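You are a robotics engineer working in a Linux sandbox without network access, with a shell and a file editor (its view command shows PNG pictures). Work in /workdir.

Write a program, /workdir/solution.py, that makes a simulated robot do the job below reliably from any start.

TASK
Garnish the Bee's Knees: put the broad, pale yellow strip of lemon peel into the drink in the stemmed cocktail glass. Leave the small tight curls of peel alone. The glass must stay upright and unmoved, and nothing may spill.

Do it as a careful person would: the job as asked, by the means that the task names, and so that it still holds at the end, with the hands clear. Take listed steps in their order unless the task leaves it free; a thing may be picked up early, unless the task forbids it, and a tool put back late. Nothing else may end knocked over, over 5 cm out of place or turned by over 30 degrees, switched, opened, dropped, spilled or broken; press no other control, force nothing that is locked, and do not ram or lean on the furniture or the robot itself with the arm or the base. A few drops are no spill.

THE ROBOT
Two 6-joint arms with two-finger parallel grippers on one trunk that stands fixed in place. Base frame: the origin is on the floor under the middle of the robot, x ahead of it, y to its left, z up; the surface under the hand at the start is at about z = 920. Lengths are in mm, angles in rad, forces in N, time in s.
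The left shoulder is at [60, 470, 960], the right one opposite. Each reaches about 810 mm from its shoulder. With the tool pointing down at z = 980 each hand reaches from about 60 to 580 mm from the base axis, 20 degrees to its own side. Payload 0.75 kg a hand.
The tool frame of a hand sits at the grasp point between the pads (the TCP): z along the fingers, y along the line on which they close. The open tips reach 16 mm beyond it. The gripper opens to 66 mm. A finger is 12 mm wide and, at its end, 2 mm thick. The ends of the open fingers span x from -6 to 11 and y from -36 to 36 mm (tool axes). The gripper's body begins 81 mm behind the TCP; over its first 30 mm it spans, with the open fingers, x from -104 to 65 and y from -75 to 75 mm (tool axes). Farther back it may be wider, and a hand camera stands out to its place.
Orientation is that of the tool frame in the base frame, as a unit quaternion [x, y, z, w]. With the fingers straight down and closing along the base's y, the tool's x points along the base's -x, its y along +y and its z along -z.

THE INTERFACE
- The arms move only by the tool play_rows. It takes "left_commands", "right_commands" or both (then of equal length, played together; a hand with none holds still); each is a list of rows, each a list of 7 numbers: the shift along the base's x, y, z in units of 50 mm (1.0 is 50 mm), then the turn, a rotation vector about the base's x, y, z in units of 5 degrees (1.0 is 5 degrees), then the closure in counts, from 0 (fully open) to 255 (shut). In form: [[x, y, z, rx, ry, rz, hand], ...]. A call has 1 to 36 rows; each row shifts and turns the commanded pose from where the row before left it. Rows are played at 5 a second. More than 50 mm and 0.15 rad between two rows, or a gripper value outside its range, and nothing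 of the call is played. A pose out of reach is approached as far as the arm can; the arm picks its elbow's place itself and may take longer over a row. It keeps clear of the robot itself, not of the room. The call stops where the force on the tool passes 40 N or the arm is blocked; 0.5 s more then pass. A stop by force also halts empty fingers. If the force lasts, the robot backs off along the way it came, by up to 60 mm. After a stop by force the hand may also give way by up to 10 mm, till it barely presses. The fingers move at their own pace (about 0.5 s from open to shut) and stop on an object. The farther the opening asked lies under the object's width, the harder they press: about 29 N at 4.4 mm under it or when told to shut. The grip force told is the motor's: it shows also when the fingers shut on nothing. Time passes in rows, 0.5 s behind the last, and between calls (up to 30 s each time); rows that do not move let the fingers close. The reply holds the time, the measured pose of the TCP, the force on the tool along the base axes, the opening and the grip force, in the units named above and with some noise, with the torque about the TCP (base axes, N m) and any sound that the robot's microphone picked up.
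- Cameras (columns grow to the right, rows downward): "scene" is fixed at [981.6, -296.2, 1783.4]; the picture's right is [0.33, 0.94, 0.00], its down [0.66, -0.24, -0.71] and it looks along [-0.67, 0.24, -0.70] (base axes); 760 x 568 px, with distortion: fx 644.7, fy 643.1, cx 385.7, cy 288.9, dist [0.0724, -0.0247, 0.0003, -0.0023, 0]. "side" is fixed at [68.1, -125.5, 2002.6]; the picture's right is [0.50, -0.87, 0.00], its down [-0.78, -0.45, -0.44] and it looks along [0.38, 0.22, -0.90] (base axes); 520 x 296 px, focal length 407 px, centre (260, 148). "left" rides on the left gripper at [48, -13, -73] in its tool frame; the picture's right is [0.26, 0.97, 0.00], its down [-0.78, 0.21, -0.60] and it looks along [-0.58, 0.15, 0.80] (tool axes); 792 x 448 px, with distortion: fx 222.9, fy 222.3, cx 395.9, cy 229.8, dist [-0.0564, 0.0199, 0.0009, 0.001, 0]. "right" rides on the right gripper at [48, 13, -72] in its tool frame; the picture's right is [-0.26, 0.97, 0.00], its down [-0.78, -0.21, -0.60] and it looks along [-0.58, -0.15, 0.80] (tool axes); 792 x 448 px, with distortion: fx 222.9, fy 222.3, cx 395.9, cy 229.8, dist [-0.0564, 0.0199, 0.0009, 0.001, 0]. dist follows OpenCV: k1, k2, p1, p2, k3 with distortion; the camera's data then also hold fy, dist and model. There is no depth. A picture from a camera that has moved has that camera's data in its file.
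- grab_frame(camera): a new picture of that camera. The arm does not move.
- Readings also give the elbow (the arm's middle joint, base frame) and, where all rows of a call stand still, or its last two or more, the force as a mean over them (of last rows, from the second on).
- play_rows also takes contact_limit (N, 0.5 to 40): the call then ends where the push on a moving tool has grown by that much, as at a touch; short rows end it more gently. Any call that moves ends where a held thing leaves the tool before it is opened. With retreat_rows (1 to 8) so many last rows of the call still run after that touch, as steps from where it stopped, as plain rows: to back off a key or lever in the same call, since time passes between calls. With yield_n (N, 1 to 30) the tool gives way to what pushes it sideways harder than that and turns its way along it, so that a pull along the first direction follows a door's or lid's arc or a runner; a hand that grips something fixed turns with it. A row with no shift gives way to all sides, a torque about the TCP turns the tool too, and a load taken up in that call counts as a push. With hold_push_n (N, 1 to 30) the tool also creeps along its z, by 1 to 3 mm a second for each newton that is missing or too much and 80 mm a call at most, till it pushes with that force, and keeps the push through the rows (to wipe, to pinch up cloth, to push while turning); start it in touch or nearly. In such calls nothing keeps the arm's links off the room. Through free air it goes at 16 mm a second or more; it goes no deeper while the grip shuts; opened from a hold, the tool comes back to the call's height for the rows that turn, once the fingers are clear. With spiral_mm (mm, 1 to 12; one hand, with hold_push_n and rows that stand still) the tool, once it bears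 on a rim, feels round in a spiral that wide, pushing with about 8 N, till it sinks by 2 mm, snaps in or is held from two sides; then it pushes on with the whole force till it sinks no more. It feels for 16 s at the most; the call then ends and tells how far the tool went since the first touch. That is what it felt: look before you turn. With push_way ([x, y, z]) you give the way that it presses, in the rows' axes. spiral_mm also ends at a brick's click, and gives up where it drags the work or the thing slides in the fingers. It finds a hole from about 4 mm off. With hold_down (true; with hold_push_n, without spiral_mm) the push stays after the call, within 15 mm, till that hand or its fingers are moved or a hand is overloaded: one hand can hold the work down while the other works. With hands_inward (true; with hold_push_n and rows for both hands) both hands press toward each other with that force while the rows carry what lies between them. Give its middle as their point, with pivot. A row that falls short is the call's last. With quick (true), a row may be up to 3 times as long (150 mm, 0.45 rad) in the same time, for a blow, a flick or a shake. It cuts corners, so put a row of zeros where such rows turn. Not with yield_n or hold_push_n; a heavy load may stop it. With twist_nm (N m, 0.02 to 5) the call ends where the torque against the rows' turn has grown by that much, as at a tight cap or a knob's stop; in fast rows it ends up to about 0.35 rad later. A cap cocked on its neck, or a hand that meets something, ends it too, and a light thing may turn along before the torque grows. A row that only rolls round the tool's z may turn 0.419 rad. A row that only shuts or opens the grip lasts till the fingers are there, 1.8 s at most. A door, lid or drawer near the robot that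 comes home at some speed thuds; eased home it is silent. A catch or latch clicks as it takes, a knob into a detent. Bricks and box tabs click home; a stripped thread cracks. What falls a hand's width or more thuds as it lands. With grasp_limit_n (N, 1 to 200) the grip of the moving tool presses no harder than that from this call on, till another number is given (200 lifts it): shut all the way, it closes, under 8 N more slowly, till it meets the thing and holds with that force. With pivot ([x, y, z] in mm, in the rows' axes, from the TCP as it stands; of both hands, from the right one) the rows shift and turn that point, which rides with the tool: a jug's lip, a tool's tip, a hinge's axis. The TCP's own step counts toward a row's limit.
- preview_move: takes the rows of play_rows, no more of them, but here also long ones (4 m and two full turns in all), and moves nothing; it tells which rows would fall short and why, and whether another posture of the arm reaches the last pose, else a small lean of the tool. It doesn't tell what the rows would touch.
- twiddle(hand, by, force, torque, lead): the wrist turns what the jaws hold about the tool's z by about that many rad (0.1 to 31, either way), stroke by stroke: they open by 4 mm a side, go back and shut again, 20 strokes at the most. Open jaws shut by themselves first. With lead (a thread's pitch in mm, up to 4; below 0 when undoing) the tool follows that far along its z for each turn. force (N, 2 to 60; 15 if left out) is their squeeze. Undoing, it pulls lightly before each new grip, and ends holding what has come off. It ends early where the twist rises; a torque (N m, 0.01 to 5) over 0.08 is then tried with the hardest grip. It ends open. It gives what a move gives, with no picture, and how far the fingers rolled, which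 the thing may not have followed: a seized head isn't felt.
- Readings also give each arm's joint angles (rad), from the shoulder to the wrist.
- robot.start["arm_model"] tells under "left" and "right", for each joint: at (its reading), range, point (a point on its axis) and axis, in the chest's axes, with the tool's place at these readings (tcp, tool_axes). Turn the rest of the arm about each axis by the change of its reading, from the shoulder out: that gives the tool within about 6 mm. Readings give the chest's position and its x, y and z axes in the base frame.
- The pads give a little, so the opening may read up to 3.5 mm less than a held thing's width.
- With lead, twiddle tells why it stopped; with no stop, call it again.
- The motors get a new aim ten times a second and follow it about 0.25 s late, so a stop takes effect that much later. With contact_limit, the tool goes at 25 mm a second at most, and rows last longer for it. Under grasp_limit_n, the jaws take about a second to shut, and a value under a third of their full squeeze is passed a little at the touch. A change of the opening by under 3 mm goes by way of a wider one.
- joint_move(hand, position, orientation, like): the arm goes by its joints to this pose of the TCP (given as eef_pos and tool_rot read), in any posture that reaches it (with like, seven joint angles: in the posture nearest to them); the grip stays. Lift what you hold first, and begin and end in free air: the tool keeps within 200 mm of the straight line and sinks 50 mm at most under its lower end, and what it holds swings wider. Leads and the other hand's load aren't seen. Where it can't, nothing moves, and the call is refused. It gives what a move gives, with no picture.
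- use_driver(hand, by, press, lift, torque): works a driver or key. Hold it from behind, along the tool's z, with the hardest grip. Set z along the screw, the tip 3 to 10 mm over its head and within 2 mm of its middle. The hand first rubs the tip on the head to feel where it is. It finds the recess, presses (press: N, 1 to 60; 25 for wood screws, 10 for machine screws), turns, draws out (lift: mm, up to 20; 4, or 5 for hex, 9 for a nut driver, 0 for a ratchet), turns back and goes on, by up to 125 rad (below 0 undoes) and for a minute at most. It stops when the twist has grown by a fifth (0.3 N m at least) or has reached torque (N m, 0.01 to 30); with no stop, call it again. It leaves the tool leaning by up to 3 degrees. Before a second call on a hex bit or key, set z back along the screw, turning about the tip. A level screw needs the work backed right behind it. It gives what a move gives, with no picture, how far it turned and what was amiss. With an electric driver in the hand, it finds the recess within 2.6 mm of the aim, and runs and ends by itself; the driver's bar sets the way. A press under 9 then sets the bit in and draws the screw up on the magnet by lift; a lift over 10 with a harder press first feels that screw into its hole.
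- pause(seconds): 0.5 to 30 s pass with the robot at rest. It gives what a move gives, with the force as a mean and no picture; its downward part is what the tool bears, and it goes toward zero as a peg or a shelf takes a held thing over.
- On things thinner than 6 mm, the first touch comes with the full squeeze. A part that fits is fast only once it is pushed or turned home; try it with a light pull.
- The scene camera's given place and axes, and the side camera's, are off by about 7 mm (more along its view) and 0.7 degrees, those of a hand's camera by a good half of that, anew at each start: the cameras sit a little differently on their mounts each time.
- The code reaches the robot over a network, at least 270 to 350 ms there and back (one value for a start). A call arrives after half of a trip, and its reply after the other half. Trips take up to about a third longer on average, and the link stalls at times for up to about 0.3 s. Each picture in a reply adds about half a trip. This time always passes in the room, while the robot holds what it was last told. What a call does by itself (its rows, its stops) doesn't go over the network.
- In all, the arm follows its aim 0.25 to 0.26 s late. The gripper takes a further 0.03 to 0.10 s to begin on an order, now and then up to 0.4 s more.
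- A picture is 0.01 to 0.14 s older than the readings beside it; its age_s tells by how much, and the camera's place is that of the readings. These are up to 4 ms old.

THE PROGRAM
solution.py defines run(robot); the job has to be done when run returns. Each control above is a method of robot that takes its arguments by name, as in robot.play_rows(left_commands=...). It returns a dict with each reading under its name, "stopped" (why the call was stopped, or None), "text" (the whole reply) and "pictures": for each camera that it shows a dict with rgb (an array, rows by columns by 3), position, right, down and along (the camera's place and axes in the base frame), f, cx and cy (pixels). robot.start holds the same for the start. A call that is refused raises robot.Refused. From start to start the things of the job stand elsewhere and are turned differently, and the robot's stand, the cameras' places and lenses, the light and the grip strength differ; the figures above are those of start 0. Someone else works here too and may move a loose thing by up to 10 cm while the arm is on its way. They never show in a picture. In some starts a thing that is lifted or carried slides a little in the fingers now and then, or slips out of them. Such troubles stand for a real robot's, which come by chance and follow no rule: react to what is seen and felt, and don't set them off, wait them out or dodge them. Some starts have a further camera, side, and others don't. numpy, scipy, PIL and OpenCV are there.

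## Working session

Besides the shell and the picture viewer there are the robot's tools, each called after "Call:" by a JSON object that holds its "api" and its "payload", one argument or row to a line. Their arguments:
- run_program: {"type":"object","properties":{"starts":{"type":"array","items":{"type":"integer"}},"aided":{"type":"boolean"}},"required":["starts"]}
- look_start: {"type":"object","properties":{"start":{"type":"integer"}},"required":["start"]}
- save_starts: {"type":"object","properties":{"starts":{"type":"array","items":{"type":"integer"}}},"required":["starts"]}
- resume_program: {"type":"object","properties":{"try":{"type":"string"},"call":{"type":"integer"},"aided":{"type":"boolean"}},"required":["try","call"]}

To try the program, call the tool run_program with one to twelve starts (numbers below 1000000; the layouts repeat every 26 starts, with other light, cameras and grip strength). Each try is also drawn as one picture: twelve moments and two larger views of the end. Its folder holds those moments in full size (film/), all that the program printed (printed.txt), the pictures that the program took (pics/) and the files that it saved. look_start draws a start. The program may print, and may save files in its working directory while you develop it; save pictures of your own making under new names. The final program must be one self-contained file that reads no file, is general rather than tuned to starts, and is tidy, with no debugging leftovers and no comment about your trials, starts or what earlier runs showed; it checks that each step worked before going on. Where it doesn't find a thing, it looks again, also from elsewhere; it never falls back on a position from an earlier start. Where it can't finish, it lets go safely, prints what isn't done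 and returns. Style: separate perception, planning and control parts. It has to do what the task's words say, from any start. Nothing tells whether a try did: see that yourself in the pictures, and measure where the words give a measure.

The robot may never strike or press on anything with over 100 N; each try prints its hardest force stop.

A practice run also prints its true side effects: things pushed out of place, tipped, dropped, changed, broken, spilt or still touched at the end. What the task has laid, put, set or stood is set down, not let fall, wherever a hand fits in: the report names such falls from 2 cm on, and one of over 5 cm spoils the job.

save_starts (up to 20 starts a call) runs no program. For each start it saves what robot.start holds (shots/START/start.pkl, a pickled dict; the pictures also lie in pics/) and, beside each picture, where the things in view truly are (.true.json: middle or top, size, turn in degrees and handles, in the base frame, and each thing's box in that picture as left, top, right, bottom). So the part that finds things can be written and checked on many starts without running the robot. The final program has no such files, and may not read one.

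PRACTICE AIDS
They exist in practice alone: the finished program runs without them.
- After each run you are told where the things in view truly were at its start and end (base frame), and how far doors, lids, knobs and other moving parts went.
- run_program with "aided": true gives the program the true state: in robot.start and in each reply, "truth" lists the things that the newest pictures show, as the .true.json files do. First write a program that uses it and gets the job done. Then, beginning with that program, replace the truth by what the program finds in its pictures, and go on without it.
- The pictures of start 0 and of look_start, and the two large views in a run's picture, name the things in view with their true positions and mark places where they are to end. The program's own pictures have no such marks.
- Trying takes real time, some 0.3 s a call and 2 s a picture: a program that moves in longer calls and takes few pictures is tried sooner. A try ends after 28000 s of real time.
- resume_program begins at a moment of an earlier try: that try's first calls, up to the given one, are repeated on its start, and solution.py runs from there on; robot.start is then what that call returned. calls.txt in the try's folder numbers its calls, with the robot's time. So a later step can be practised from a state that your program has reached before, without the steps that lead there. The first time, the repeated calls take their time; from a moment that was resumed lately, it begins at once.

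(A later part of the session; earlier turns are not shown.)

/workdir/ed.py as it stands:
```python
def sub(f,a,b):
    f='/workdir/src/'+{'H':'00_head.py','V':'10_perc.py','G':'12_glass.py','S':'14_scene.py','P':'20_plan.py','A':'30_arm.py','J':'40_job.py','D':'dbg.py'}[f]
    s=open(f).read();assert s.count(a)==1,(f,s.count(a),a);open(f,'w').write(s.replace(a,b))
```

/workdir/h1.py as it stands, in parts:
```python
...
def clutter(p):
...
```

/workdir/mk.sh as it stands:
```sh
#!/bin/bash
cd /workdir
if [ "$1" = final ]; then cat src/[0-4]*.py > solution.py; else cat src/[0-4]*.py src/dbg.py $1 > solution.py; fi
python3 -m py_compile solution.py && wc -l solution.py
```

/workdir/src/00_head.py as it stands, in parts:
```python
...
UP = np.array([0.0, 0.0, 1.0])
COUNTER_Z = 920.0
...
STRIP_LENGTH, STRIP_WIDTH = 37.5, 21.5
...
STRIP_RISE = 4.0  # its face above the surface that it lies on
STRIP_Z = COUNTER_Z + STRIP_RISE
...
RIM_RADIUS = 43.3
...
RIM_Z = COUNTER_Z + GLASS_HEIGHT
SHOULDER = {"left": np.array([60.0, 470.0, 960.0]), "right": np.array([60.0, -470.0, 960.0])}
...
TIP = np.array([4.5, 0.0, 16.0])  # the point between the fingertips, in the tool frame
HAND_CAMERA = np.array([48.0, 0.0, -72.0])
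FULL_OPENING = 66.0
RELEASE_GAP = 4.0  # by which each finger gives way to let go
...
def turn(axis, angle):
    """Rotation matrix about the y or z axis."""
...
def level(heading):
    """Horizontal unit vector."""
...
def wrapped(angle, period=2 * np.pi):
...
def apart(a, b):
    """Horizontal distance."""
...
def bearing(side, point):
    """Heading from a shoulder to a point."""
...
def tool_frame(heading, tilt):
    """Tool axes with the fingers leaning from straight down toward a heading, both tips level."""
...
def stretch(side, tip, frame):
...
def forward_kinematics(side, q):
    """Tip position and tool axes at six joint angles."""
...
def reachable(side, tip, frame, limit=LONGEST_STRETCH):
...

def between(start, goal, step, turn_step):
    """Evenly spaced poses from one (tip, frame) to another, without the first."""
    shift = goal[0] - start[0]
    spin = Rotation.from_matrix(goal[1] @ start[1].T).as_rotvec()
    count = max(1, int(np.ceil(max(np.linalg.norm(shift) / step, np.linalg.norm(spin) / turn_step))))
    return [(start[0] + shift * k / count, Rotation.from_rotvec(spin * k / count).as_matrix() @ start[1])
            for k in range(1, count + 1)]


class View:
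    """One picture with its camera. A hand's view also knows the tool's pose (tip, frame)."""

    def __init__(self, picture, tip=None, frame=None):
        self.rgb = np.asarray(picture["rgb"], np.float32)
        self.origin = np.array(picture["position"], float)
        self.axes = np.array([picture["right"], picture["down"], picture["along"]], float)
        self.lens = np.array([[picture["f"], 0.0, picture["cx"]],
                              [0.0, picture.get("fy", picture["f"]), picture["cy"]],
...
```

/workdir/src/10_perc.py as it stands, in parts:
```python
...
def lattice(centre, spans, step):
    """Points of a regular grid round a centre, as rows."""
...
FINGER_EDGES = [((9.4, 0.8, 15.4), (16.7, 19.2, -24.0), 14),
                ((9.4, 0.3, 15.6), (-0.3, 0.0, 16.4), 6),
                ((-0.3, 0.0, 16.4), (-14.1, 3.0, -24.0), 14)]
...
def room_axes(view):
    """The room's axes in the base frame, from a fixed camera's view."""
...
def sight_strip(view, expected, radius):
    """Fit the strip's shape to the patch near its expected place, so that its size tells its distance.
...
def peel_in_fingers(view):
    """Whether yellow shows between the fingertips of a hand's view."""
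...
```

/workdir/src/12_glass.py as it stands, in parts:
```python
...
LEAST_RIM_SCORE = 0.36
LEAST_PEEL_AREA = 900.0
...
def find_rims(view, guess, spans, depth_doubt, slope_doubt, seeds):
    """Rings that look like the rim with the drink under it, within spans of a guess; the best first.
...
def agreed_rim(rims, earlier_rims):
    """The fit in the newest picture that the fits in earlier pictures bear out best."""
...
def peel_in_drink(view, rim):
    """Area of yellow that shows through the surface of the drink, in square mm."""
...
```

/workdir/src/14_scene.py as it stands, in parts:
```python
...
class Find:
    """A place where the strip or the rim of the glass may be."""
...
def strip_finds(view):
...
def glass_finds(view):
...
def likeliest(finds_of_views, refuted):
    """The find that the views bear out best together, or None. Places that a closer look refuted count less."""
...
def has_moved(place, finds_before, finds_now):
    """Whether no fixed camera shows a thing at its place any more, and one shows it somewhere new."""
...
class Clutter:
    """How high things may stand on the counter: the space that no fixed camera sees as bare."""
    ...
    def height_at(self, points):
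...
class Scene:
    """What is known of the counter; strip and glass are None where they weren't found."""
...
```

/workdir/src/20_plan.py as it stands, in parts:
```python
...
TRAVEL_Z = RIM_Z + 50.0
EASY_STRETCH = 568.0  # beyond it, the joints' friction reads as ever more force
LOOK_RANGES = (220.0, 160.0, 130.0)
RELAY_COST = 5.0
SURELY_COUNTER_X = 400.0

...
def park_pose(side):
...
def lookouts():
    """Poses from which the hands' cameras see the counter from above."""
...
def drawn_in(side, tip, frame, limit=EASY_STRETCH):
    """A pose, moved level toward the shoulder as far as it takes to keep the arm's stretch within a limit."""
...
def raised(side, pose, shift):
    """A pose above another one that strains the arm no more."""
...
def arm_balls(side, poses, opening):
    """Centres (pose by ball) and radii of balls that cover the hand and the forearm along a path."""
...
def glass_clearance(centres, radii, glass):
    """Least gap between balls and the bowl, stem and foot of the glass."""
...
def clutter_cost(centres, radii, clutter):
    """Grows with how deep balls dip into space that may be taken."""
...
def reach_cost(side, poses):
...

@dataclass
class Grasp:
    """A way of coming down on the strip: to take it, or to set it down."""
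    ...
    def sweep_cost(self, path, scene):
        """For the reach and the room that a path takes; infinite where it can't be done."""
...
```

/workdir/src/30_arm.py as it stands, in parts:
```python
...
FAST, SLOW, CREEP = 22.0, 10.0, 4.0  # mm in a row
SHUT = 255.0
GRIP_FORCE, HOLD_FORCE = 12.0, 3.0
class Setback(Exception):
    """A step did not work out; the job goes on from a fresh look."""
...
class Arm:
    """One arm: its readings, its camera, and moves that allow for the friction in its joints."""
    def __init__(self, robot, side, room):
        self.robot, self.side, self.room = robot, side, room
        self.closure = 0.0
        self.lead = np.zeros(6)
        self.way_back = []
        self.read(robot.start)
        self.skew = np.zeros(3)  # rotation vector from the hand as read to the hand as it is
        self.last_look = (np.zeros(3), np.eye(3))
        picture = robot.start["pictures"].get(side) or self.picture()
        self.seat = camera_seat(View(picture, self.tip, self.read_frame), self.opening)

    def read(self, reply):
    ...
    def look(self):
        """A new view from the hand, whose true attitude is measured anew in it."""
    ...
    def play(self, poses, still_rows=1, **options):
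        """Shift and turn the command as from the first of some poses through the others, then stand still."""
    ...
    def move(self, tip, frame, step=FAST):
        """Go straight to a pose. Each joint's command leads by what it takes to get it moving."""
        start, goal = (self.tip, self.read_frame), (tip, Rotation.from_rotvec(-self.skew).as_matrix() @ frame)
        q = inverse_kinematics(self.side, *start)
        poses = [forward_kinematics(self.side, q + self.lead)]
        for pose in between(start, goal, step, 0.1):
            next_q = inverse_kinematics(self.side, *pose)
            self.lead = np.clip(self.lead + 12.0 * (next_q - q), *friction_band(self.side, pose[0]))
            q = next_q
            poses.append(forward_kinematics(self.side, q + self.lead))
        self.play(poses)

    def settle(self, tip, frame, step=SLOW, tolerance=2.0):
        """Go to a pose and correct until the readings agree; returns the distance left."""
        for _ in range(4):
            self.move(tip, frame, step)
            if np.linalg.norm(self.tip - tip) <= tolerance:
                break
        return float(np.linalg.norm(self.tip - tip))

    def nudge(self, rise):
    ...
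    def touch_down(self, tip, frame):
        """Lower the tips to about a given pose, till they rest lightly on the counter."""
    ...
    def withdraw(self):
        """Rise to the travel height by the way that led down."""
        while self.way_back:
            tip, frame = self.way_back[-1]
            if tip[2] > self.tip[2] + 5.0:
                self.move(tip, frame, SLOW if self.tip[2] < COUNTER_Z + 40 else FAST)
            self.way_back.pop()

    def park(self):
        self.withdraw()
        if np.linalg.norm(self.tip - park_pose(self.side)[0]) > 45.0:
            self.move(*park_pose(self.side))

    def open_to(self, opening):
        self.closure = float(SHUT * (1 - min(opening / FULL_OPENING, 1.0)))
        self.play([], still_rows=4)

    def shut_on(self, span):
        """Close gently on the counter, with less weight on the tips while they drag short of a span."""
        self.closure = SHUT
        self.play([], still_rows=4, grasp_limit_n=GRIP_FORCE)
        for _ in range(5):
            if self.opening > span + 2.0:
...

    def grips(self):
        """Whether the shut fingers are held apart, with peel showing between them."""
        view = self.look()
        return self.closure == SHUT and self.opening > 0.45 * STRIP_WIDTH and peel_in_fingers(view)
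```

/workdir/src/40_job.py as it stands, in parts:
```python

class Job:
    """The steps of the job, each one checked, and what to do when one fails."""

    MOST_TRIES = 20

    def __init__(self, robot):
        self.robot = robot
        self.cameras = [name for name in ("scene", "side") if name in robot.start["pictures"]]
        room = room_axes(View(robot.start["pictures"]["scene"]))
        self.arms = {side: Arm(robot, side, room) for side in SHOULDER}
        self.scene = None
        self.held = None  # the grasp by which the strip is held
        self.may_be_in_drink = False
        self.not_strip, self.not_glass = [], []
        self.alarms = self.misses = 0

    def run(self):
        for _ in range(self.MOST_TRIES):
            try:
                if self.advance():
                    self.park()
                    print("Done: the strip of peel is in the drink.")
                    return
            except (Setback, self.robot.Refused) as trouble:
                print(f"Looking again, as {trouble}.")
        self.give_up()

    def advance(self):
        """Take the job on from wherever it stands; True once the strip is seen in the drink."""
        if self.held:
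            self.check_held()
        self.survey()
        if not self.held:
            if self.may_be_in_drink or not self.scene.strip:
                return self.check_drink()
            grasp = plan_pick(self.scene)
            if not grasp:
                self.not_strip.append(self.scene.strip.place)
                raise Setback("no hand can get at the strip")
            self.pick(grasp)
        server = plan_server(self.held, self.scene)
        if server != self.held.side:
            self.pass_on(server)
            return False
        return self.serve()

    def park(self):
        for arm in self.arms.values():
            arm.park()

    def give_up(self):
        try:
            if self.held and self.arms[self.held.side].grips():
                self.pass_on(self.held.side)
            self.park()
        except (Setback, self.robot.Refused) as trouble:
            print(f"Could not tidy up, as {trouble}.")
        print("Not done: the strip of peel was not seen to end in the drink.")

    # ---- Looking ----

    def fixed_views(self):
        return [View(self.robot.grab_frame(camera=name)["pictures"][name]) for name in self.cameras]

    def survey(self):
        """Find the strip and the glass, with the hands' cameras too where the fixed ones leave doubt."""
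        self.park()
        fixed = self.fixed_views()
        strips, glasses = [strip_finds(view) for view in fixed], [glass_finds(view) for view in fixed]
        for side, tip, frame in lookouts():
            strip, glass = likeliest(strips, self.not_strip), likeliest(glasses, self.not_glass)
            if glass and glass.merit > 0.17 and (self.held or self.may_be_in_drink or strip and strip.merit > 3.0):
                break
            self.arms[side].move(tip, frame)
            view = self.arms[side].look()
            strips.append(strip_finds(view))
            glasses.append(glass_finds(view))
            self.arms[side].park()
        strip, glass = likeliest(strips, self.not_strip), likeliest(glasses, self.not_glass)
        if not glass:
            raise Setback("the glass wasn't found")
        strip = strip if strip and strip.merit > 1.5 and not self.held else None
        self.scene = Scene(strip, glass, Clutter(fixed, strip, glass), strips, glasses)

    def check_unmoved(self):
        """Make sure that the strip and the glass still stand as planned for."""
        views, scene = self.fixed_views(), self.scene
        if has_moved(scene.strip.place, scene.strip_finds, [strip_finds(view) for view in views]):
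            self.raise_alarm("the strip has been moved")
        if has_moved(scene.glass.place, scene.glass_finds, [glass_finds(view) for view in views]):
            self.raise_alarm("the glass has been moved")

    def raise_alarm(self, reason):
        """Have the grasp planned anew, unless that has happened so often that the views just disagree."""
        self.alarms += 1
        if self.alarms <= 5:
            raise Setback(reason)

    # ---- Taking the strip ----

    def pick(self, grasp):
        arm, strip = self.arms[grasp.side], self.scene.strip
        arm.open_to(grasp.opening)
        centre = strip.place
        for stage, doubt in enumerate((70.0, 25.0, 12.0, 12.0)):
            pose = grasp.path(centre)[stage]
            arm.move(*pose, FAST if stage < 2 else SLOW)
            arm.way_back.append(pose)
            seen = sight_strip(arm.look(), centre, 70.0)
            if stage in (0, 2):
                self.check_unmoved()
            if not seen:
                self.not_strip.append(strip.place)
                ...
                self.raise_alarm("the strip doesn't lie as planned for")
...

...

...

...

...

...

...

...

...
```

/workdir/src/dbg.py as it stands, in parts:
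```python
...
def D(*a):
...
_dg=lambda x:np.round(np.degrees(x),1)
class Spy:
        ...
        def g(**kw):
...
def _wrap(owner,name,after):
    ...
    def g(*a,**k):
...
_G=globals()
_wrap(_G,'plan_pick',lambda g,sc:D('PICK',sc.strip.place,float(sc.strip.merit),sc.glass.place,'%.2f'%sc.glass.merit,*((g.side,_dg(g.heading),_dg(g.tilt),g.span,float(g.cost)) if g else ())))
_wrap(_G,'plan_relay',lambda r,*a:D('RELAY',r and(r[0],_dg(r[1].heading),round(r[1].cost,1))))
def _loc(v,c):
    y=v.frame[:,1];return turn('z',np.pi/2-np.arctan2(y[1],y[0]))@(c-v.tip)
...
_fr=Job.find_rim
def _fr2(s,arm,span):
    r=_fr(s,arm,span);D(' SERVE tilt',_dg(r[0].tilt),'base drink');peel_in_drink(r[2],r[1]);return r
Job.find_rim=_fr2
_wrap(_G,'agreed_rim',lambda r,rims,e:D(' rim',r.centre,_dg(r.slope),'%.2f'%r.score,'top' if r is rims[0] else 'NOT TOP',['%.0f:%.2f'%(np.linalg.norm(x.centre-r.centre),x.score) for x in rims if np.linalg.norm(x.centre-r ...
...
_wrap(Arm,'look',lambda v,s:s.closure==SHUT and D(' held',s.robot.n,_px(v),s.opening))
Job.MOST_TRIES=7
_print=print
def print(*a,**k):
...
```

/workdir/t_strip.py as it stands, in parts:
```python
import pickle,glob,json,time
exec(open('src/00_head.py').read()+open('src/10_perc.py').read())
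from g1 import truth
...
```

View /workdir/v/a.png

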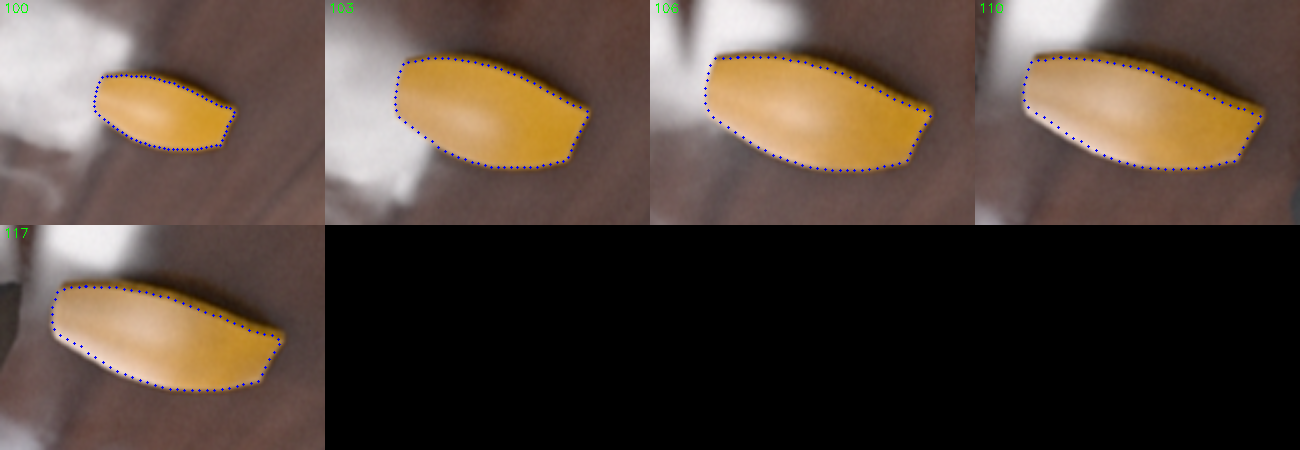

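```bash
cd /workdir && mkdir -p old && cp -r src old/src_v1 && python3 - <<'E'
s=open('src/20_plan.py').read()
a=s.index('@dataclass\nclass Grasp')
head=s[:a]
head=head.replace('''LOOK_RANGES = (220.0, 160.0, 130.0)
RELAY_COST = 5.0
''','''FAR_RANGES, CLOSE_RANGES = (220.0, 160.0), (130.0, 145.0, 130.0, 150.0, 130.0)  # of looks at the rim
LOW_LIFT = 18.0
RELAY_COST = 3.0
''')
body='''def sweep_cost(side, path, opening, scene):
    """For the reach and the room that a path takes; infinite where it can't be done."""
    cost = reach_cost(side, path)
    if np.isinf(cost):
        return cost
    swept = path[:1] + [pose for a, b in zip(path, path[1:]) for pose in between(a, b, 25.0, 0.3)]
    balls = arm_balls(side, swept, opening)
    clearance = glass_clearance(*balls, scene.glass.place)
    if clearance < 6.0 or not all(reachable(side, *pose) for pose in swept):
        return np.inf
    return cost + (max(32.0 - clearance, 0.0) / 8) ** 2 + clutter_cost(*balls, scene.clutter)


def cheapest(options):
    return min((option for option in options if option and np.isfinite(option.cost)),
               key=lambda option: option.cost, default=None)


@dataclass
class Grasp:
    """A way of coming down on the strip: to take it, or to set it down."""

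    side: str
    centre: np.ndarray  # of the strip
    heading: float
    tilt: float
    slant: float = 0.0  # from the heading to the strip's long axis
    cost: float = 0.0

    @property
    def hold(self):
        """Across the strip the fingers hold it firmly, end to end less so, and askew only well enough to shift it."""
        return "across" if abs(self.slant) < 0.36 else "endwise" if abs(self.slant) > 1.21 else "askew"

    @property
    def span(self):
        """Of the strip between the fingers once their closing has squared it up."""
        return STRIP_WIDTH if abs(self.slant) < 0.9 else STRIP_LENGTH

    @property
    def opening(self):
        return (32.0 if self.hold == "askew" else self.span) + 22.0

    @property
    def frame(self):
        return tool_frame(self.heading, self.tilt)

    def path(self):
        """Poses from the travel height down to where the fingers' lower corners touch the counter."""
        frame, ahead = self.frame, level(self.heading)
        tip_height = 4.9 * np.sin(self.tilt) - 0.6 * np.cos(self.tilt)
        touch = self.centre + (tip_height - STRIP_RISE) * UP + 4.5 * ahead
        entry = -frame[:, 2] * (TRAVEL_Z - touch[2]) / np.cos(self.tilt) - 15.0 * ahead
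        shifts = (entry, -85.0 * frame[:, 2], 42.0 * UP, LOW_LIFT * UP, 0.0)
        return [raised(self.side, (touch, frame), shift) for shift in shifts]

    def lifts(self):
        """Ways from just over the counter up to the travel height, from the way down to the steepest."""
        way_up = self.path()[-2::-1]
        return [way_up] + [way_up[:k] + [raised(self.side, way_up[k - 1], (TRAVEL_Z - way_up[k - 1][0][2]) * UP)]
                           for k in (3, 1)]

    def costed(self, scene):
        off_line = wrapped(self.heading - bearing(self.side, self.centre))
        off_square = np.degrees(abs(self.slant))
        self.cost = (sweep_cost(self.side, self.path(), self.opening, scene) + 0.5 * (off_line / np.radians(70)) ** 2
                     + 0.5 * ((self.tilt - np.radians(22)) / np.radians(20)) ** 2
                     + min((off_square / 14) ** 2, 0.8 + ((90 - off_square) / 9) ** 2, 7.0))
        return self


def plan_grasps(side, scene):
    """An arm's best grasp of the strip for each kind of hold that it can get."""
    strip, options = scene.strip, []
    for turned, tilt in itertools.product(np.radians(range(0, 360, 10)), np.radians([0, 10, 20, 30, 35, 40, 45])):
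        heading = wrapped(strip.heading - turned)
        if abs(wrapped(heading - bearing(side, strip.place))) < np.radians(115):
            options.append(Grasp(side, strip.place, heading, tilt, wrapped(turned, np.pi)).costed(scene))
    bests = [cheapest(grasp for grasp in options if grasp.hold == hold) for hold in ("across", "endwise", "askew")]
    return list(filter(None, bests))


@dataclass
class Serving:
    """A way of bringing the strip into the glass."""

    side: str
    heading: float
    tilt: float
    cost: float = 0.0

    def look_pose(self, rim_centre, distance):
        """The camera at a distance from the rim, which shows clear of the fingers."""
        tilt = min(self.tilt, np.radians(50))
        frame, sight = tool_frame(self.heading, tilt), tool_frame(self.heading, tilt + np.radians(9))[:, 2]
        return drawn_in(self.side, rim_centre - distance * sight - frame @ (HAND_CAMERA - TIP), frame)

    def release_pose(self, rim_centre, span):
        """The tips over the middle of the drink, as low as the fingers keep clear of the rim."""
        frame, forward = tool_frame(self.heading, self.tilt), 6.0 * np.sin(self.tilt) * level(self.heading)
        corner, root = np.array(FINGER_EDGES[0][:2]) + [0.0, span / 2 + RELEASE_GAP, 0.0]
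        edge = forward + (corner + np.linspace(0, 1.5, 40)[:, None] * (root - corner) - TIP) @ frame.T
        lowest = edge[np.hypot(edge[:, 0], edge[:, 1]) > RIM_RADIUS - 5, 2].min()
        return rim_centre + forward - min(lowest - 6.0, 4.0) * UP, frame


def plan_serving(side, span, scene):
    """The best way for an arm to reach into the glass, or None."""
    glass, options = scene.glass.place, []
    for swing, tilt in itertools.product((0, -15, 15, -30, 30), np.arange(25, 71, 2.5)):
        serving = Serving(side, bearing(side, glass) + np.radians(swing), np.radians(tilt))
        path = [serving.look_pose(glass, distance) for distance in FAR_RANGES + CLOSE_RANGES[:1]]
        path.append(serving.release_pose(glass, span))
        if all(reachable(side, *pose) for pose in path):
            serving.cost = (reach_cost(side, path[-1:]) + (swing / 25) ** 2 + 0.5 * ((tilt - 28) / 20) ** 2
                            + (max(tilt - 50, 0) / 8) ** 2
                            + 0.3 * clutter_cost(*arm_balls(side, path, span), scene.clutter))
            options.append(serving)
    return cheapest(options)


@dataclass
class Plan:
    """Take the strip and carry it along a route: to the glass, or to be set down for a better grasp."""

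    grasp: Grasp
    route: list
    server: str  # the arm that is to put it into the glass
    cost: float
    lowering: Grasp = None


def is_lofty(route):
    return max(tip[2] for tip, _ in route) > TRAVEL_Z - 20.0


def carry_cost(grasp, route, scene):
    """For the room that a route takes, and for the risk and the harm of losing the strip on it."""
    if grasp.hold == "askew" and is_lofty(route):
        return np.inf
    tips = np.array([tip for tip, _ in route])
    length = np.linalg.norm(np.diff(tips, axis=0), axis=1).sum()
    risk = length / (150.0 if is_lofty(route) else 400.0) * (1.0 if grasp.hold == "across" else 8.0)
    overhang = max(min(tips[0, 0], SURELY_COUNTER_X) - tips[:, 0].min(), 0.0)
    return risk + overhang / 25.0 + sweep_cost(grasp.side, route, grasp.span, scene)


def plan_direct(grasp, scene):
    """Bring the strip to the glass with the arm that takes it; None if that can't be done."""
    serving = plan_serving(grasp.side, grasp.span, scene)
    if not serving:
        return None
    routes = [lift + [serving.look_pose(scene.glass.place, CLOSE_RANGES[0])] for lift in grasp.lifts()]
    return cheapest(Plan(grasp, route, grasp.side, grasp.cost + serving.cost + carry_cost(grasp, route, scene))
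                    for route in routes)


def relay_places(scene):
    """Ways in which the strip could lie on the bare counter to be served from there: (cost, server, spot, axis)."""
    surroundings = np.pad(lattice([0.0, 0.0], [50.0, 50.0], 10.0), ((0, 0), (0, 1)))
    servings = list(filter(None, (plan_serving(side, STRIP_WIDTH, scene) for side in SHOULDER)))
    places = []
    for x, y in lattice([480.0, 0.0], [90.0, 330.0], 30.0):
        spot = np.array([x, y, STRIP_Z])
        crowding = 30.0 * np.mean(scene.clutter.height_at(spot + surroundings) > COUNTER_Z)
        distance = apart(spot, scene.glass.place)
        if crowding > 15.0 or not 125.0 < distance < 340.0:
            continue
        for serving, swing in itertools.product(servings, np.radians(range(-60, 61, 15))):
            axis = bearing(serving.side, spot) + swing
            taking = cheapest(Grasp(serving.side, spot, axis, tilt).costed(scene) for tilt in np.radians([22, 38]))
            if taking:
                cost = crowding + taking.cost + serving.cost + (TRAVEL_Z - spot[2] + distance) / 150.0
                places.append((cost, serving.side, spot, axis))
    return sorted(places, key=lambda place: place[0])


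def plan_relay(grasp, places, limit, scene):
    """Shift the strip to the best of some places, at less than a limiting cost; None if that can't be done."""
    best, slant = None, 0.0 if grasp.span == STRIP_WIDTH else np.pi / 2
    for onward_cost, server, spot, axis in places:
        if grasp.cost + onward_cost > limit:
            break
        heading = bearing(grasp.side, spot) + wrapped(axis - slant - bearing(grasp.side, spot), np.pi)
        lowering = Grasp(grasp.side, spot, heading, grasp.tilt, slant).costed(scene)
        cost = grasp.cost + onward_cost + lowering.cost
        if cost < limit:
            low = [grasp.path()[-2], lowering.path()[-2]]
            routes = [low] + [lift + lowering.lifts()[-1][::-1] for lift in grasp.lifts()]
            plan = cheapest(Plan(grasp, route, server, cost + carry_cost(grasp, route, scene), lowering)
                            for route in routes)
            if plan and plan.cost < limit:
                best, limit = plan, plan.cost
    return best


def plan_job(scene, relays_made):
    """The best way to get the strip into the glass, or None. Each relay that was made counts against another."""
    grasps = sorted((grasp for side in SHOULDER for grasp in plan_grasps(side, scene)), key=lambda grasp: grasp.cost)
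    direct = cheapest(plan_direct(grasp, scene) for grasp in grasps)
    limit = direct.cost - RELAY_COST * (1 + relays_made) if direct else np.inf
    if not grasps or limit < grasps[0].cost + 2.0:
        return direct
    best, places = direct, relay_places(scene)
    for grasp in grasps:
        relay = plan_relay(grasp, places, limit, scene)
        if relay:
            best, limit = relay, relay.cost
    return best
'''
open('src/20_plan.py','w').write(head+body)
E
cat > t7.py <<'E'
from base import *
import os
import multiprocessing as mp
def scene_of(s,cams=('scene','side')):
    f=f'/tmp/scene{s}_{len(cams)}.pkl'
    P=pickle.load(open(f'shots/{s}/start.pkl','rb'))['pictures'];V=[View(P[c]) for c in cams]
    if os.path.exists(f): GF=[[Find(*x) for x in g] for g in pickle.load(open(f,'rb'))]
    else: GF=[glass_finds(v) for v in V];pickle.dump([[(x.place,x.merit) for x in g] for g in GF],open(f,'wb'))
    SF=[strip_finds(v) for v in V];st=likeliest(SF,[])
    return Scene(st,likeliest(GF,[]),Clutter(V,st,likeliest(GF,[])),SF,GF)
d=lambda x:int(round(np.degrees(x)))
def gs(g,sc):
    if g is None:return '-'
    p=g.path();b=arm_balls(g.side,p,g.opening)
    return f'{g.side[0]} h{d(g.heading)} t{d(g.tilt)} s{d(g.slant)} c{g.cost:.1f} st{stretch(g.side,*p[-1]):.0f} gl{glass_clearance(*b,sc.glass.place):.0f} cl{clutter_cost(*b,sc.clutter):.1f}'
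def ps(p,sc):
    if not p: return 'NONE'
    L=np.linalg.norm(np.diff([t for t,_ in p.route],axis=0),axis=1).sum()
    o=f'C{p.cost:.1f} {gs(p.grasp,sc)} | n{len(p.route)} L{L:.0f} srv {p.server[0]}'
    return o+(f' | {p.lowering.centre[:2]} {gs(p.lowering,sc)}' if p.lowering else '')
def one(a):
    sc=scene_of(*a);t0=time.time();p=plan_job(sc,0);return f'{a[0]} {ps(p,sc)} {time.time()-t0:.0f}s'
if __name__=='__main__':
    for o in mp.Pool(4).map(one,[(s,c) for c in(('scene','side'),('scene',)) for s in range(13)]):print(o)
E
nproc; OMP_NUM_THREADS=1 python3 t7.py
```

```text
2
0 C3.3 l h-100 t20 s0 c0.5 st500 gl59 cl0.0 | n3 L303 srv l 1s
1 C3.2 l h-79 t20 s0 c0.3 st499 gl47 cl0.2 | n3 L301 srv l 1s
2 C18.0 l h-41 t45 s-90 c5.5 st521 gl271 cl3.9 | n2 L190 srv r | [510.  30.] l h-27 t45 s90 c1.5 st507 gl181 cl0.0 10s
3 C7.4 l h10 t0 s-10 c1.5 st476 gl232 cl0.0 | n2 L87 srv r | [420.  90.] l h42 t0 s0 c1.7 st552 gl143 cl0.0 6s
4 C11.6 r h24 t45 s0 c5.2 st583 gl92 cl2.8 | n2 L138 srv r | [480. -90.] r h27 t45 s0 c0.7 st444 gl122 cl0.0 9s
5 C2.1 l h-43 t20 s0 c0.0 st462 gl49 cl0.0 | n3 L314 srv l 1s
6 C2.3 l h-99 t35 s0 c0.6 st430 gl32 cl0.0 | n3 L247 srv l 1s
7 C3.0 l h31 t35 s0 c0.9 st445 gl32 cl0.2 | n3 L282 srv l 1s
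8 C5.6 l h-52 t20 s0 c0.0 st495 gl198 cl0.0 | n2 L60 srv r | [420.  60.] l h-109 t20 s0 c0.7 st543 gl191 cl0.0 6s
9 C6.9 l h-9 t30 s-90 c0.9 st489 gl110 cl0.0 | n2 L23 srv l | [540. 210.] l h47 t30 s90 c1.8 st550 gl66 cl0.0 13s
10 C3.0 l h-66 t30 s0 c1.4 st439 gl24 cl0.2 | n3 L247 srv l 1s
11 C2.2 l h-85 t30 s0 c0.2 st419 gl39 cl0.0 | n3 L261 srv l 1s
12 C6.3 l h54 t20 s0 c0.6 st457 gl247 cl0.0 | n2 L275 srv r | [420.  60.] l h-124 t20 s0 c0.9 st558 gl75 cl0.0 10s
0 C7.1 l h-99 t10 s0 c2.2 st513 gl45 cl1.3 | n5 L347 srv l 1s
1 C4.7 l h-79 t20 s0 c1.5 st500 gl49 cl1.4 | n3 L305 srv l 1s
2 C25.7 l h-31 t40 s80 c5.8 st538 gl265 cl3.3 | n2 L257 srv r | [450.   0.] l h-55 t40 s90 c1.4 st498 gl205 cl0.0 8s
3 C14.7 l h-160 t20 s-20 c5.8 st505 gl215 cl2.2 | n2 L102 srv r | [420.  60.] l h-79 t20 s0 c1.0 st518 gl144 cl0.2 6s
4 C15.9 r h35 t45 s-10 c7.2 st577 gl79 cl5.0 | n2 L139 srv r | [480. -90.] r h27 t45 s0 c0.7 st444 gl120 cl0.0 5s
5 C3.7 l h-43 t30 s0 c0.8 st424 gl55 cl0.7 | n3 L309 srv l 1s
6 C4.9 l h-110 t30 s10 c2.6 st453 gl26 cl0.8 | n3 L246 srv l 1s
7 C3.4 l h21 t20 s10 c1.0 st455 gl29 cl0.0 | n3 L285 srv l 1s
8 C6.3 l h-53 t20 s0 c0.0 st499 gl202 cl0.0 | n2 L71 srv r | [420.  30.] l h9 t20 s0 c0.7 st564 gl187 cl0.0 4s
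9 C7.2 l h-8 t30 s-90 c1.1 st490 gl109 cl0.2 | n2 L49 srv l | [540. 180.] l h29 t30 s90 c1.6 st540 gl39 cl0.0 9s
10 C16.7 l h-56 t20 s-10 c11.6 st462 gl14 cl5.4 | n3 L248 srv l 2s
11 C2.5 l h-84 t20 s0 c0.4 st447 gl28 cl0.0 | n3 L262 srv l 1s
12 C8.8 l h52 t20 s0 c0.5 st454 gl249 cl0.0 | n2 L298 srv r | [420.  30.] l h9 t20 s0 c0.7 st564 gl82 cl0.0 5s
```

```bash
cd /workdir && python3 - <<'E'
from ed import *
s=open('src/00_head.py').read()
a=s.index('def between(');b=s.index('class View')
s=s[:a]+'''def between(start, goal, step, turn_step, yaw=0.0):
    """Evenly spaced poses from one (tip, frame) to another, without the first; yaw is the turn about the vertical."""
    shift = goal[0] - start[0]
    spin = Rotation.from_matrix(turn("z", -yaw) @ goal[1] @ start[1].T).as_rotvec()
    count = max(1, int(np.ceil(max(np.linalg.norm(shift) / step, np.linalg.norm(np.r_[spin, yaw]) / turn_step))))
    return [(start[0] + share * shift, turn("z", share * yaw) @ Rotation.from_rotvec(share * spin).as_matrix() @ start[1])
            for share in np.arange(1, count + 1) / count]


def course(side, start, goal, step, turn_step):
    """Poses along an arm's straight move, which turns the way round that its wrist can follow."""
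    first, last = (bearing(side, tip) + wrapped(np.arctan2(-frame[0, 1], frame[1, 1]) - bearing(side, tip))
                   for tip, frame in (start, goal))
    return between(start, goal, step, turn_step, last - first)


'''+s[b:]
open('src/00_head.py','w').write(s)
sub('H','''    return [(start[0] + share * shift, turn("z", share * yaw) @ Rotation.from_rotvec(share * spin).as_matrix() @ start[1])
            for share in np.arange(1, count + 1) / count]''','''    shares = np.arange(1, count + 1) / count
    return [(start[0] + share * shift, turn("z", share * yaw) @ rotation @ start[1])
            for share, rotation in zip(shares, Rotation.from_rotvec(np.outer(shares, spin)).as_matrix())]''')
sub('P','for pose in between(a, b, 25.0, 0.3)]','for pose in course(side, a, b, 25.0, 0.3)]')
sub('P','''    length = np.linalg.norm(np.diff(tips, axis=0), axis=1).sum()
''','''    length = np.linalg.norm(np.diff(tips, axis=0), axis=1).sum() + 40.0 * np.linalg.norm(route[-1][1] - route[0][1])
''')
sub('A','for pose in between(start, goal, step, 0.1):','for pose in course(self.side, start, goal, step, 0.1):')
E
cat > t19.py <<'E'
from t7 import *
for s in map(int,sys.argv[1:]):
    sc=scene_of(s)
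    for side in SHOULDER:
        for g in plan_grasps(side,sc):
            print(gs(g,sc),'DIRECT',ps(plan_direct(g,sc),sc))
E
OMP_NUM_THREADS=1 python3 t19.py 4 2 12;OMP_NUM_THREADS=1 python3 t7.py | head -13
```

```text
l h-56 t45 s80 c9.1 st587 gl179 cl3.5 DIRECT NONE
l h-36 t45 s60 c12.2 st583 gl168 cl2.7 DIRECT NONE
r h24 t45 s0 c5.2 st583 gl92 cl2.8 DIRECT C19.8 r h24 t45 s0 c5.2 st583 gl92 cl2.8 | n5 L402 srv r
r h54 t45 s-30 c17.2 st580 gl44 cl7.7 DIRECT NONE
l h29 t45 s20 c9.2 st592 gl181 cl2.5 DIRECT NONE
l h-41 t45 s-90 c5.5 st521 gl271 cl3.9 DIRECT NONE
l h19 t45 s30 c7.4 st570 gl201 cl1.5 DIRECT NONE
l h54 t20 s0 c0.6 st457 gl247 cl0.0 DIRECT C11.4 l h54 t20 s0 c0.6 st457 gl247 cl0.0 | n5 L452 srv l
l h-36 t20 s-90 c0.8 st413 gl282 cl0.0 DIRECT C35.0 l h-36 t20 s-90 c0.8 st413 gl282 cl0.0 | n3 L471 srv l
l h24 t20 s30 c4.8 st428 gl259 cl0.0 DIRECT NONE
0 C3.7 l h-100 t20 s0 c0.5 st500 gl59 cl0.0 | n3 L303 srv l 1s
1 C3.5 l h-79 t20 s0 c0.3 st499 gl47 cl0.2 | n3 L301 srv l 1s
2 C18.3 l h-41 t45 s-90 c5.5 st521 gl271 cl3.9 | n2 L190 srv r | [510.  30.] l h-27 t45 s90 c1.5 st507 gl181 cl0.0 11s
3 C7.4 l h10 t0 s-10 c1.5 st476 gl232 cl0.0 | n2 L87 srv r | [420.  90.] l h42 t0 s0 c1.7 st552 gl143 cl0.0 6s
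4 C11.6 r h24 t45 s0 c5.2 st583 gl92 cl2.8 | n2 L138 srv r | [480. -90.] r h27 t45 s0 c0.7 st444 gl122 cl0.0 9s
5 C2.2 l h-43 t20 s0 c0.0 st462 gl49 cl0.0 | n3 L314 srv l 1s
6 C2.7 l h-99 t35 s0 c0.6 st430 gl32 cl0.0 | n3 L247 srv l 1s
7 C3.4 l h31 t35 s0 c0.9 st445 gl32 cl0.2 | n3 L282 srv l 0s
8 C5.7 l h-52 t20 s0 c0.0 st495 gl198 cl0.0 | n2 L125 srv r | [390.   0.] l h-65 t20 s0 c0.0 st536 gl185 cl0.0 6s
9 C10.3 l h-89 t10 s-10 c4.1 st573 gl77 cl1.8 | n3 L412 srv l 14s
10 C3.2 l h-66 t30 s0 c1.4 st439 gl24 cl0.2 | n3 L247 srv l 1s
11 C2.5 l h-85 t30 s0 c0.2 st419 gl39 cl0.0 | n3 L261 srv l 1s
12 C6.6 l h54 t20 s0 c0.6 st457 gl247 cl0.0 | n2 L312 srv r | [390.  30.] l h-78 t20 s0 c0.1 st519 gl119 cl0.0 9s
```

```bash
cd /workdir && grep -n "def course" -A6 src/00_head.py && grep -n "course(" src/*.py && grep -n "^def \|^class " src/20_plan.py && grep -n "def " src/40_job.py
```

```text
134:def course(side, start, goal, step, turn_step):
135-    """Poses along an arm's straight move, which turns the way round that its wrist can follow."""
136-    first, last = (bearing(side, tip) + wrapped(np.arctan2(-frame[0, 1], frame[1, 1]) - bearing(side, tip))
137-                   for tip, frame in (start, goal))
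138-    return between(start, goal, step, turn_step, last - first)
139-
140-
src/00_head.py:134:def course(side, start, goal, step, turn_step):
src/20_plan.py:88:    swept = path[:1] + [pose for a, b in zip(path, path[1:]) for pose in course(side, a, b, 25.0, 0.3)]
src/30_arm.py:81:        for pose in course(self.side, start, goal, step, 0.1):
21:def park_pose(side):
25:def lookouts():
32:def drawn_in(side, tip, frame, limit=EASY_STRETCH):
40:def raised(side, pose, shift):
46:def arm_balls(side, poses, opening):
59:def glass_clearance(centres, radii, glass):
68:def clutter_cost(centres, radii, clutter):
76:def reach_cost(side, poses):
83:def sweep_cost(side, path, opening, scene):
96:def cheapest(options):
102:class Grasp:
154:def plan_grasps(side, scene):
166:class Serving:
189:def plan_serving(side, span, scene):
205:class Plan:
215:def is_lofty(route):
219:def carry_cost(grasp, route, scene):
230:def plan_direct(grasp, scene):
240:def relay_places(scene):
260:def plan_relay(grasp, places, limit, scene):
279:def plan_job(scene, relays_made):
8:    def __init__(self, robot):
19:    def run(self):
30:    def advance(self):
49:    def park(self):
53:    def give_up(self):
64:    def fixed_views(self):
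67:    def survey(self):
87:    def check_unmoved(self):
95:    def raise_alarm(self, reason):
103:    def pick(self, grasp):
132:    def straddle(self, arm, grasp, centre):
150:    def check_held(self):
157:    def pass_on(self, taker):
176:    def find_rim(self, arm, span):
198:    def serve(self):
218:    def check_drink(self):
231:def run(robot):
```

```bash
cd /workdir && python3 - <<'E'
from ed import *
sub('A','''        self.way_back = []
        self.read(robot.start)
''','''        self.way_back = []
        self.start_joints = [float(angle) for angle in robot.start[side + "_joint angles"]]
        self.read(robot.start)
''')
sub('A','''            poses.append(forward_kinematics(self.side, q + self.lead))
        self.play(poses)
''','''            poses.append(forward_kinematics(self.side, q + self.lead))
        self.play(poses)
        if np.linalg.norm(self.tip - tip) > 40.0:
            raise Setback(f"the {self.side} arm didn't get to where it was sent")

    def follow(self, poses):
        """Go through some poses, slowly near the counter, and remember them as the way back up."""
        for tip, frame in poses:
            self.move(tip, frame, FAST if min(tip[2], self.tip[2]) > COUNTER_Z + 50.0 else SLOW)
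            self.way_back = (self.way_back if tip[2] < TRAVEL_Z - 20.0 else []) + [(tip, frame)]
''')
sub('A','''            tip, frame = self.way_back[-1]
            if tip[2] > self.tip[2] + 5.0:
                self.move(tip, frame, SLOW if self.tip[2] < COUNTER_Z + 40 else FAST)
            self.way_back.pop()

    def park(self):
        self.withdraw()
        if np.linalg.norm(self.tip - park_pose(self.side)[0]) > 45.0:
            self.move(*park_pose(self.side))
''','''            tip, frame = self.way_back[-1]
            if tip[2] > self.tip[2] - 12.0 and np.linalg.norm(tip - self.tip) > 8.0:
                self.move(tip, frame, SLOW if self.tip[2] < COUNTER_Z + 40.0 else FAST)
            self.way_back.pop()

    def park(self):
        """Get out of the way; by the joints if the arm has got into a posture that straight moves don't undo."""
        tip, frame = park_pose(self.side)
        try:
            self.withdraw()
            if np.linalg.norm(self.tip - tip) > 45.0:
                self.move(tip, frame)
        except Setback:
            if self.tip[2] < TRAVEL_Z - 20.0:
                raise
            self.read(self.robot.joint_move(hand=self.side, position=(tip - frame @ TIP).tolist(), like=self.start_joints,
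                                            orientation=Rotation.from_matrix(frame).as_quat().tolist()))
            self.way_back, self.lead = [], np.zeros(6)
''')
sub('A','''    def grips(self):
        """Whether the shut fingers are held apart, with peel showing between them."""
        view = self.look()
        return self.closure == SHUT and self.opening > 0.45 * STRIP_WIDTH and peel_in_fingers(view)''','''    def bears_something(self):
        """Whether the shut fingers are held apart."""
        self.play([], still_rows=3)
        return self.closure == SHUT and self.opening > 1.2''')
open('src/40_job.py','w').write('''

class Job:
    """The steps of the job, each one checked, and what to do when one fails."""

    MOST_ROUNDS, MOST_SEARCHES, MOST_ALARMS = 30, 4, 6

    def __init__(self, robot):
        self.robot = robot
        self.cameras = [name for name in ("scene", "side") if name in robot.start["pictures"]]
        room = room_axes(View(robot.start["pictures"]["scene"]))
        self.arms = {side: Arm(robot, side, room) for side in SHOULDER}
        self.scene = None
        self.rim_fits = []  # of each look at the glass since the last survey
        self.held = None  # the grasp by which the strip is held
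        self.may_be_in_drink = False
        self.not_strip, self.not_glass = [], []
        self.relays = self.searches = self.alarms = self.misses = 0

    def run(self):
        done = False
        for _ in range(self.MOST_ROUNDS):
            try:
                self.clear_hands()
                if done or self.searches >= self.MOST_SEARCHES:
                    break
                done = self.advance()
            except (Setback, self.robot.Refused) as trouble:
                print(f"Looking again, as {trouble}.")
        else:
            self.tidy_up()
        print("Done: the strip of peel is in the drink." if done
              else "Not done: the strip of peel was not seen to end in the drink.")

    def advance(self):
        """Take the job on from wherever it stands, with empty hands; True once the strip is seen in the drink."""
        self.survey()
        plan = self.scene.strip and plan_job(self.scene, self.relays)
        in_drink = self.inspect_glass(plan)
        if in_drink and self.may_be_in_drink:
            return True
        if plan:
            self.inspect_strip(plan.grasp)
            plan = plan_job(self.scene, self.relays)
        if not plan:
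            self.searches += 1
            self.not_strip += [self.scene.strip.place] if self.scene.strip else []
            raise Setback("no hand can get at the strip" if self.scene.strip else "the strip wasn't found")
        self.pick(plan.grasp, firmly=is_lofty(plan.route))
        if not plan.lowering:
            return self.serve(plan.route)
        self.set_down(plan.route, plan.lowering)
        self.relays += 1
        return False

    def clear_hands(self):
        """Put the strip back if it is still held, and park the arms."""
        if self.held and self.arms[self.held.side].bears_something():
            self.arms[self.held.side].withdraw()
            self.set_down(self.held.path()[:-1], self.held)
        self.held = None
        for arm in self.arms.values():
            arm.park()

    def tidy_up(self):
        try:
            self.clear_hands()
        except (Setback, self.robot.Refused) as trouble:
            print(f"The hands are not clear, as {trouble}.")

    def take_turn(self, side):
        """An arm, with the other one out of its way."""
        for other in self.arms.values():
            if other.side != side:
                other.park()
        return self.arms[side]

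    # ---- Looking ----

    def fixed_views(self):
        return [View(self.robot.grab_frame(camera=name)["pictures"][name]) for name in self.cameras]

    def survey(self):
        """Find the strip and the glass, with the hands' cameras too where the fixed ones leave doubt."""
        fixed = self.fixed_views()
        strips, glasses = [strip_finds(view) for view in fixed], [glass_finds(view) for view in fixed]
        for side, tip, frame in lookouts():
            strip, glass = likeliest(strips, self.not_strip), likeliest(glasses, self.not_glass)
            if glass and glass.merit > 0.17 and strip and strip.merit > 3.0:
                break
            self.arms[side].move(tip, frame)
            view = self.arms[side].look()
            strips.append(strip_finds(view))
            glasses.append(glass_finds(view))
            self.arms[side].park()
        strip, glass = likeliest(strips, self.not_strip), likeliest(glasses, self.not_glass)
        if not glass:
            self.searches += 1
            raise Setback("the glass wasn't found")
        strip = strip if strip and strip.merit > 1.5 else None
        self.scene, self.rim_fits = Scene(strip, glass, Clutter(fixed, strip, glass), strips, glasses), []

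    def find_rim(self, arm, span, ranges):
        """Look at the glass till two looks agree on its rim; returns the way to serve, the rim and the last view."""
        glass, serving = self.scene.glass, None
        for distance in ranges:
            serving = serving or plan_serving(arm.side, span, self.scene)
            if not serving:
                raise Setback(f"the glass is out of the {arm.side} arm's reach")
            arm.follow([serving.look_pose(glass.place, distance)])
            view = arm.look()
            rims = find_rims(view, np.r_[glass.place[:2], RIM_Z - 3.0], (130.0, 130.0), 10.0, 0.015, (6, 2))
            if not rims or rims[0].score < LEAST_RIM_SCORE:
                self.not_glass.append(glass.place)
                raise Setback("the hand's camera doesn't show the glass where it was seen")
            rim = agreed_rim(rims, self.rim_fits[-2:])
            self.rim_fits.append(rims)
            shift, glass.place = np.linalg.norm(rim.centre - glass.place), rim.centre
            if shift > 35.0:
                serving = None
            elif shift < 7.0 and distance < 150.0:
                return serving, rim, view
        raise Setback("the looks at the glass don't agree")

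    def inspect_glass(self, plan):
        """Measure the glass from close by with an empty hand; returns whether peel shows in the drink."""
        serving = cheapest(plan_serving(side, STRIP_WIDTH, self.scene) for side in ([plan.server] if plan else SHOULDER))
        if not serving:
            self.searches += 1
            self.not_glass.append(self.scene.glass.place)
            raise Setback("the glass is out of reach")
        _, rim, view = self.find_rim(self.take_turn(serving.side), STRIP_WIDTH, FAR_RANGES + CLOSE_RANGES)
        return peel_in_drink(view, rim) > LEAST_PEEL_AREA

    def inspect_strip(self, grasp):
        """Measure the strip with the camera of the hand that is to take it."""
        arm, strip = self.take_turn(grasp.side), self.scene.strip
        arm.follow(grasp.path()[:1])
        seen = self.see_strip(arm, strip.place)
        self.check_unmoved()
        strip.place, strip.heading = seen.centre, seen.heading

    def see_strip(self, arm, expected):
        seen = sight_strip(arm.look(), expected, 70.0)
        if not seen:
            self.check_unmoved()
            self.not_strip.append(expected)
            raise Setback("the hand's camera doesn't show the strip where it was seen")
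        return seen

    def check_unmoved(self):
        """Make sure that the strip and the glass still stand as planned for."""
        views, scene = self.fixed_views(), self.scene
        if has_moved(scene.strip.place, scene.strip_finds, [strip_finds(view) for view in views]):
            self.raise_alarm("the strip has been moved")
        if has_moved(scene.glass.place, scene.glass_finds, [glass_finds(view) for view in views]):
            self.raise_alarm("the glass has been moved")

    def raise_alarm(self, reason):
        """Have the grasp planned anew, unless that has happened so often that the views just disagree."""
        self.alarms += 1
        if self.alarms <= self.MOST_ALARMS:
            raise Setback(reason)

    # ---- Handling the strip ----

    def pick(self, grasp, firmly):
        """Take the strip and lift it off the counter; firmly means squarely and by its middle."""
        arm = self.take_turn(grasp.side)
        arm.follow(grasp.path()[:1])
        arm.open_to(grasp.opening)
        for stage, doubt in ((1, 25.0), (2, 12.0), (3, 12.0)):
            arm.follow([grasp.path()[stage]])
            seen = self.see_strip(arm, grasp.centre)
            if stage == 2:
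                self.check_unmoved()
            if (apart(seen.centre, grasp.centre) > doubt
                    or abs(wrapped(seen.heading - grasp.heading - grasp.slant, np.pi)) > 0.3):
                self.raise_alarm("the strip doesn't lie as planned for")
            grasp.centre = seen.centre
        self.straddle(arm, grasp)
        self.held, self.may_be_in_drink = grasp, False
        arm.shut_on(grasp.opening - 22.0)
        leeway = 0.5 * self.misses if firmly else 10.0
        if not -1.6 - leeway < arm.opening - grasp.span < 2.0 + leeway:
            self.misses = min(self.misses + 1, 6)
            arm.open_to(grasp.opening)
            raise Setback("the fingers didn't get the strip by its middle")
        arm.play([], still_rows=2, grasp_limit_n=HOLD_FORCE)
        arm.follow([raised(arm.side, (arm.tip, grasp.frame), LOW_LIFT * UP)])
        self.check_held(arm, arm.look())

    def straddle(self, arm, grasp):
        """Stand the open fingers on the counter on both sides of the strip."""
        for leeway in (1.0, 1.0, 1.3, 1.6):
            above, touch = grasp.path()[-2:]
            if apart(arm.tip, above[0]) > 2.5:
                arm.settle(*above, tolerance=2.5)
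            arm.touch_down(*touch)
            seen = sight_strip(arm.look(), grasp.centre + (arm.tip[2] - touch[0][2]) * UP, 25.0)
            if seen:
                grasp.centre = seen.centre
                ahead, aside, above_by = turn("z", -grasp.heading) @ (arm.tip - grasp.path()[-1][0])
                if max(abs(ahead) / 2.8, abs(aside) / 5.5, above_by / 2.0) < leeway:
                    return
            arm.move(*raised(arm.side, (arm.tip, grasp.frame), LOW_LIFT * UP), SLOW)
            if not seen:
                break
        raise Setback("the fingers didn't come down round the strip")

    @staticmethod
    def check_held(arm, view):
        if arm.opening < 1.2 or not peel_in_fingers(view):
            raise Setback("the strip is no longer in the fingers")

    def set_down(self, route, lowering):
        """Carry the strip along a route, lay it on the counter and let go."""
        arm, path = self.arms[lowering.side], lowering.path()
        arm.follow(route)
        arm.way_back = path[:-1]
        arm.touch_down(*path[-1])
        arm.open_to(max(lowering.opening, arm.opening + 2 * RELEASE_GAP))
        self.held = None

    def serve(self, route):
        """Carry the strip over the drink, let it go there and see that it is in."""
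        arm = self.arms[self.held.side]
        self.may_be_in_drink = True
        arm.follow(route[1:-1])
        serving, rim, view = self.find_rim(arm, arm.opening, CLOSE_RANGES)
        self.check_held(arm, view)
        release = serving.release_pose(rim.centre, arm.opening)
        arm.way_back = [arm.pose, raised(arm.side, release, 25.0 * UP)]
        arm.move(*arm.way_back[-1], SLOW)
        arm.move(*raised(arm.side, release, 7.0 * UP), CREEP)
        if arm.settle(*release, CREEP, 2.5) > 6.0:
            raise Setback("the hand didn't get to its place over the drink")
        arm.open_to(arm.opening + 2 * RELEASE_GAP)
        self.held = None
        arm.withdraw()
        arm.open_to(FULL_OPENING)
        view = arm.look()
        if peel_in_fingers(view) or peel_in_drink(view, rim) < LEAST_PEEL_AREA:
            raise Setback("the strip doesn't show in the drink")
        return True


def run(robot):
    Job(robot).run()
''')
sub('J','self.set_down(plan.route, plan.lowering)','self.set_down(plan.route[1:], plan.lowering)')
sub('D',"""_wrap(_G,'plan_pick',lambda g,sc:D('PICK',sc.strip.place,float(sc.strip.merit),sc.glass.place,'%.2f'%sc.glass.merit,*((g.side,_dg(g.heading),_dg(g.tilt),g.span,float(g.cost)) if g else ())))
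_wrap(_G,'plan_relay',lambda r,*a:D('RELAY',r and(r[0],_dg(r[1].heading),round(r[1].cost,1))))
""","""def _gs(g,sc): return f'{g.side[0]} h{_dg(g.heading):.0f} t{_dg(g.tilt):.0f} s{_dg(g.slant):.0f} c{g.cost:.1f} gl{glass_clearance(*arm_balls(g.side,g.path(),g.opening),sc.glass.place):.0f}'
_wrap(_G,'plan_job',lambda p,sc,n:D('PLAN',sc.strip.place.round(),float(sc.strip.merit),sc.glass.place.round(),'%.2f'%sc.glass.merit,p and f'C{p.cost:.1f} {_gs(p.grasp,sc)} n{len(p.route)} '+(f'-> {p.lowering.centre[:2]} {_gs(p.lowering,sc)}' if p.lowering else '')))
""")
sub('D',"""def _fr2(s,arm,span):
    r=_fr(s,arm,span);D(' SERVE tilt',_dg(r[0].tilt),'base drink');peel_in_drink(r[2],r[1]);return r
""","""def _fr2(s,arm,span,rg):
    r=_fr(s,arm,span,rg);D(' SERVE',arm.side,'tilt',_dg(r[0].tilt));return r
""")
sub('D',"Job.MOST_TRIES=7\n","Job.MOST_ROUNDS=12\n")
E
./mk.sh; python3 -c "
import pickle;S=pickle.load(open('shots/0/start.pkl','rb'));print([k for k in S])"
```

```text
1448 solution.py
['stopped', 'text', 'time_s', 'left_eef_pos', 'left_tool_rot', 'left_ft_force', 'left_moment', 'left_width', 'left_grip_force', 'left_joint angles', 'left_elbow', 'right_eef_pos', 'right_tool_rot', 'right_ft_force', 'right_moment', 'right_width', 'right_grip_force', 'right_joint angles', 'right_elbow', 'chest position', 'chest axes', 'pictures', 'arm_model']
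```

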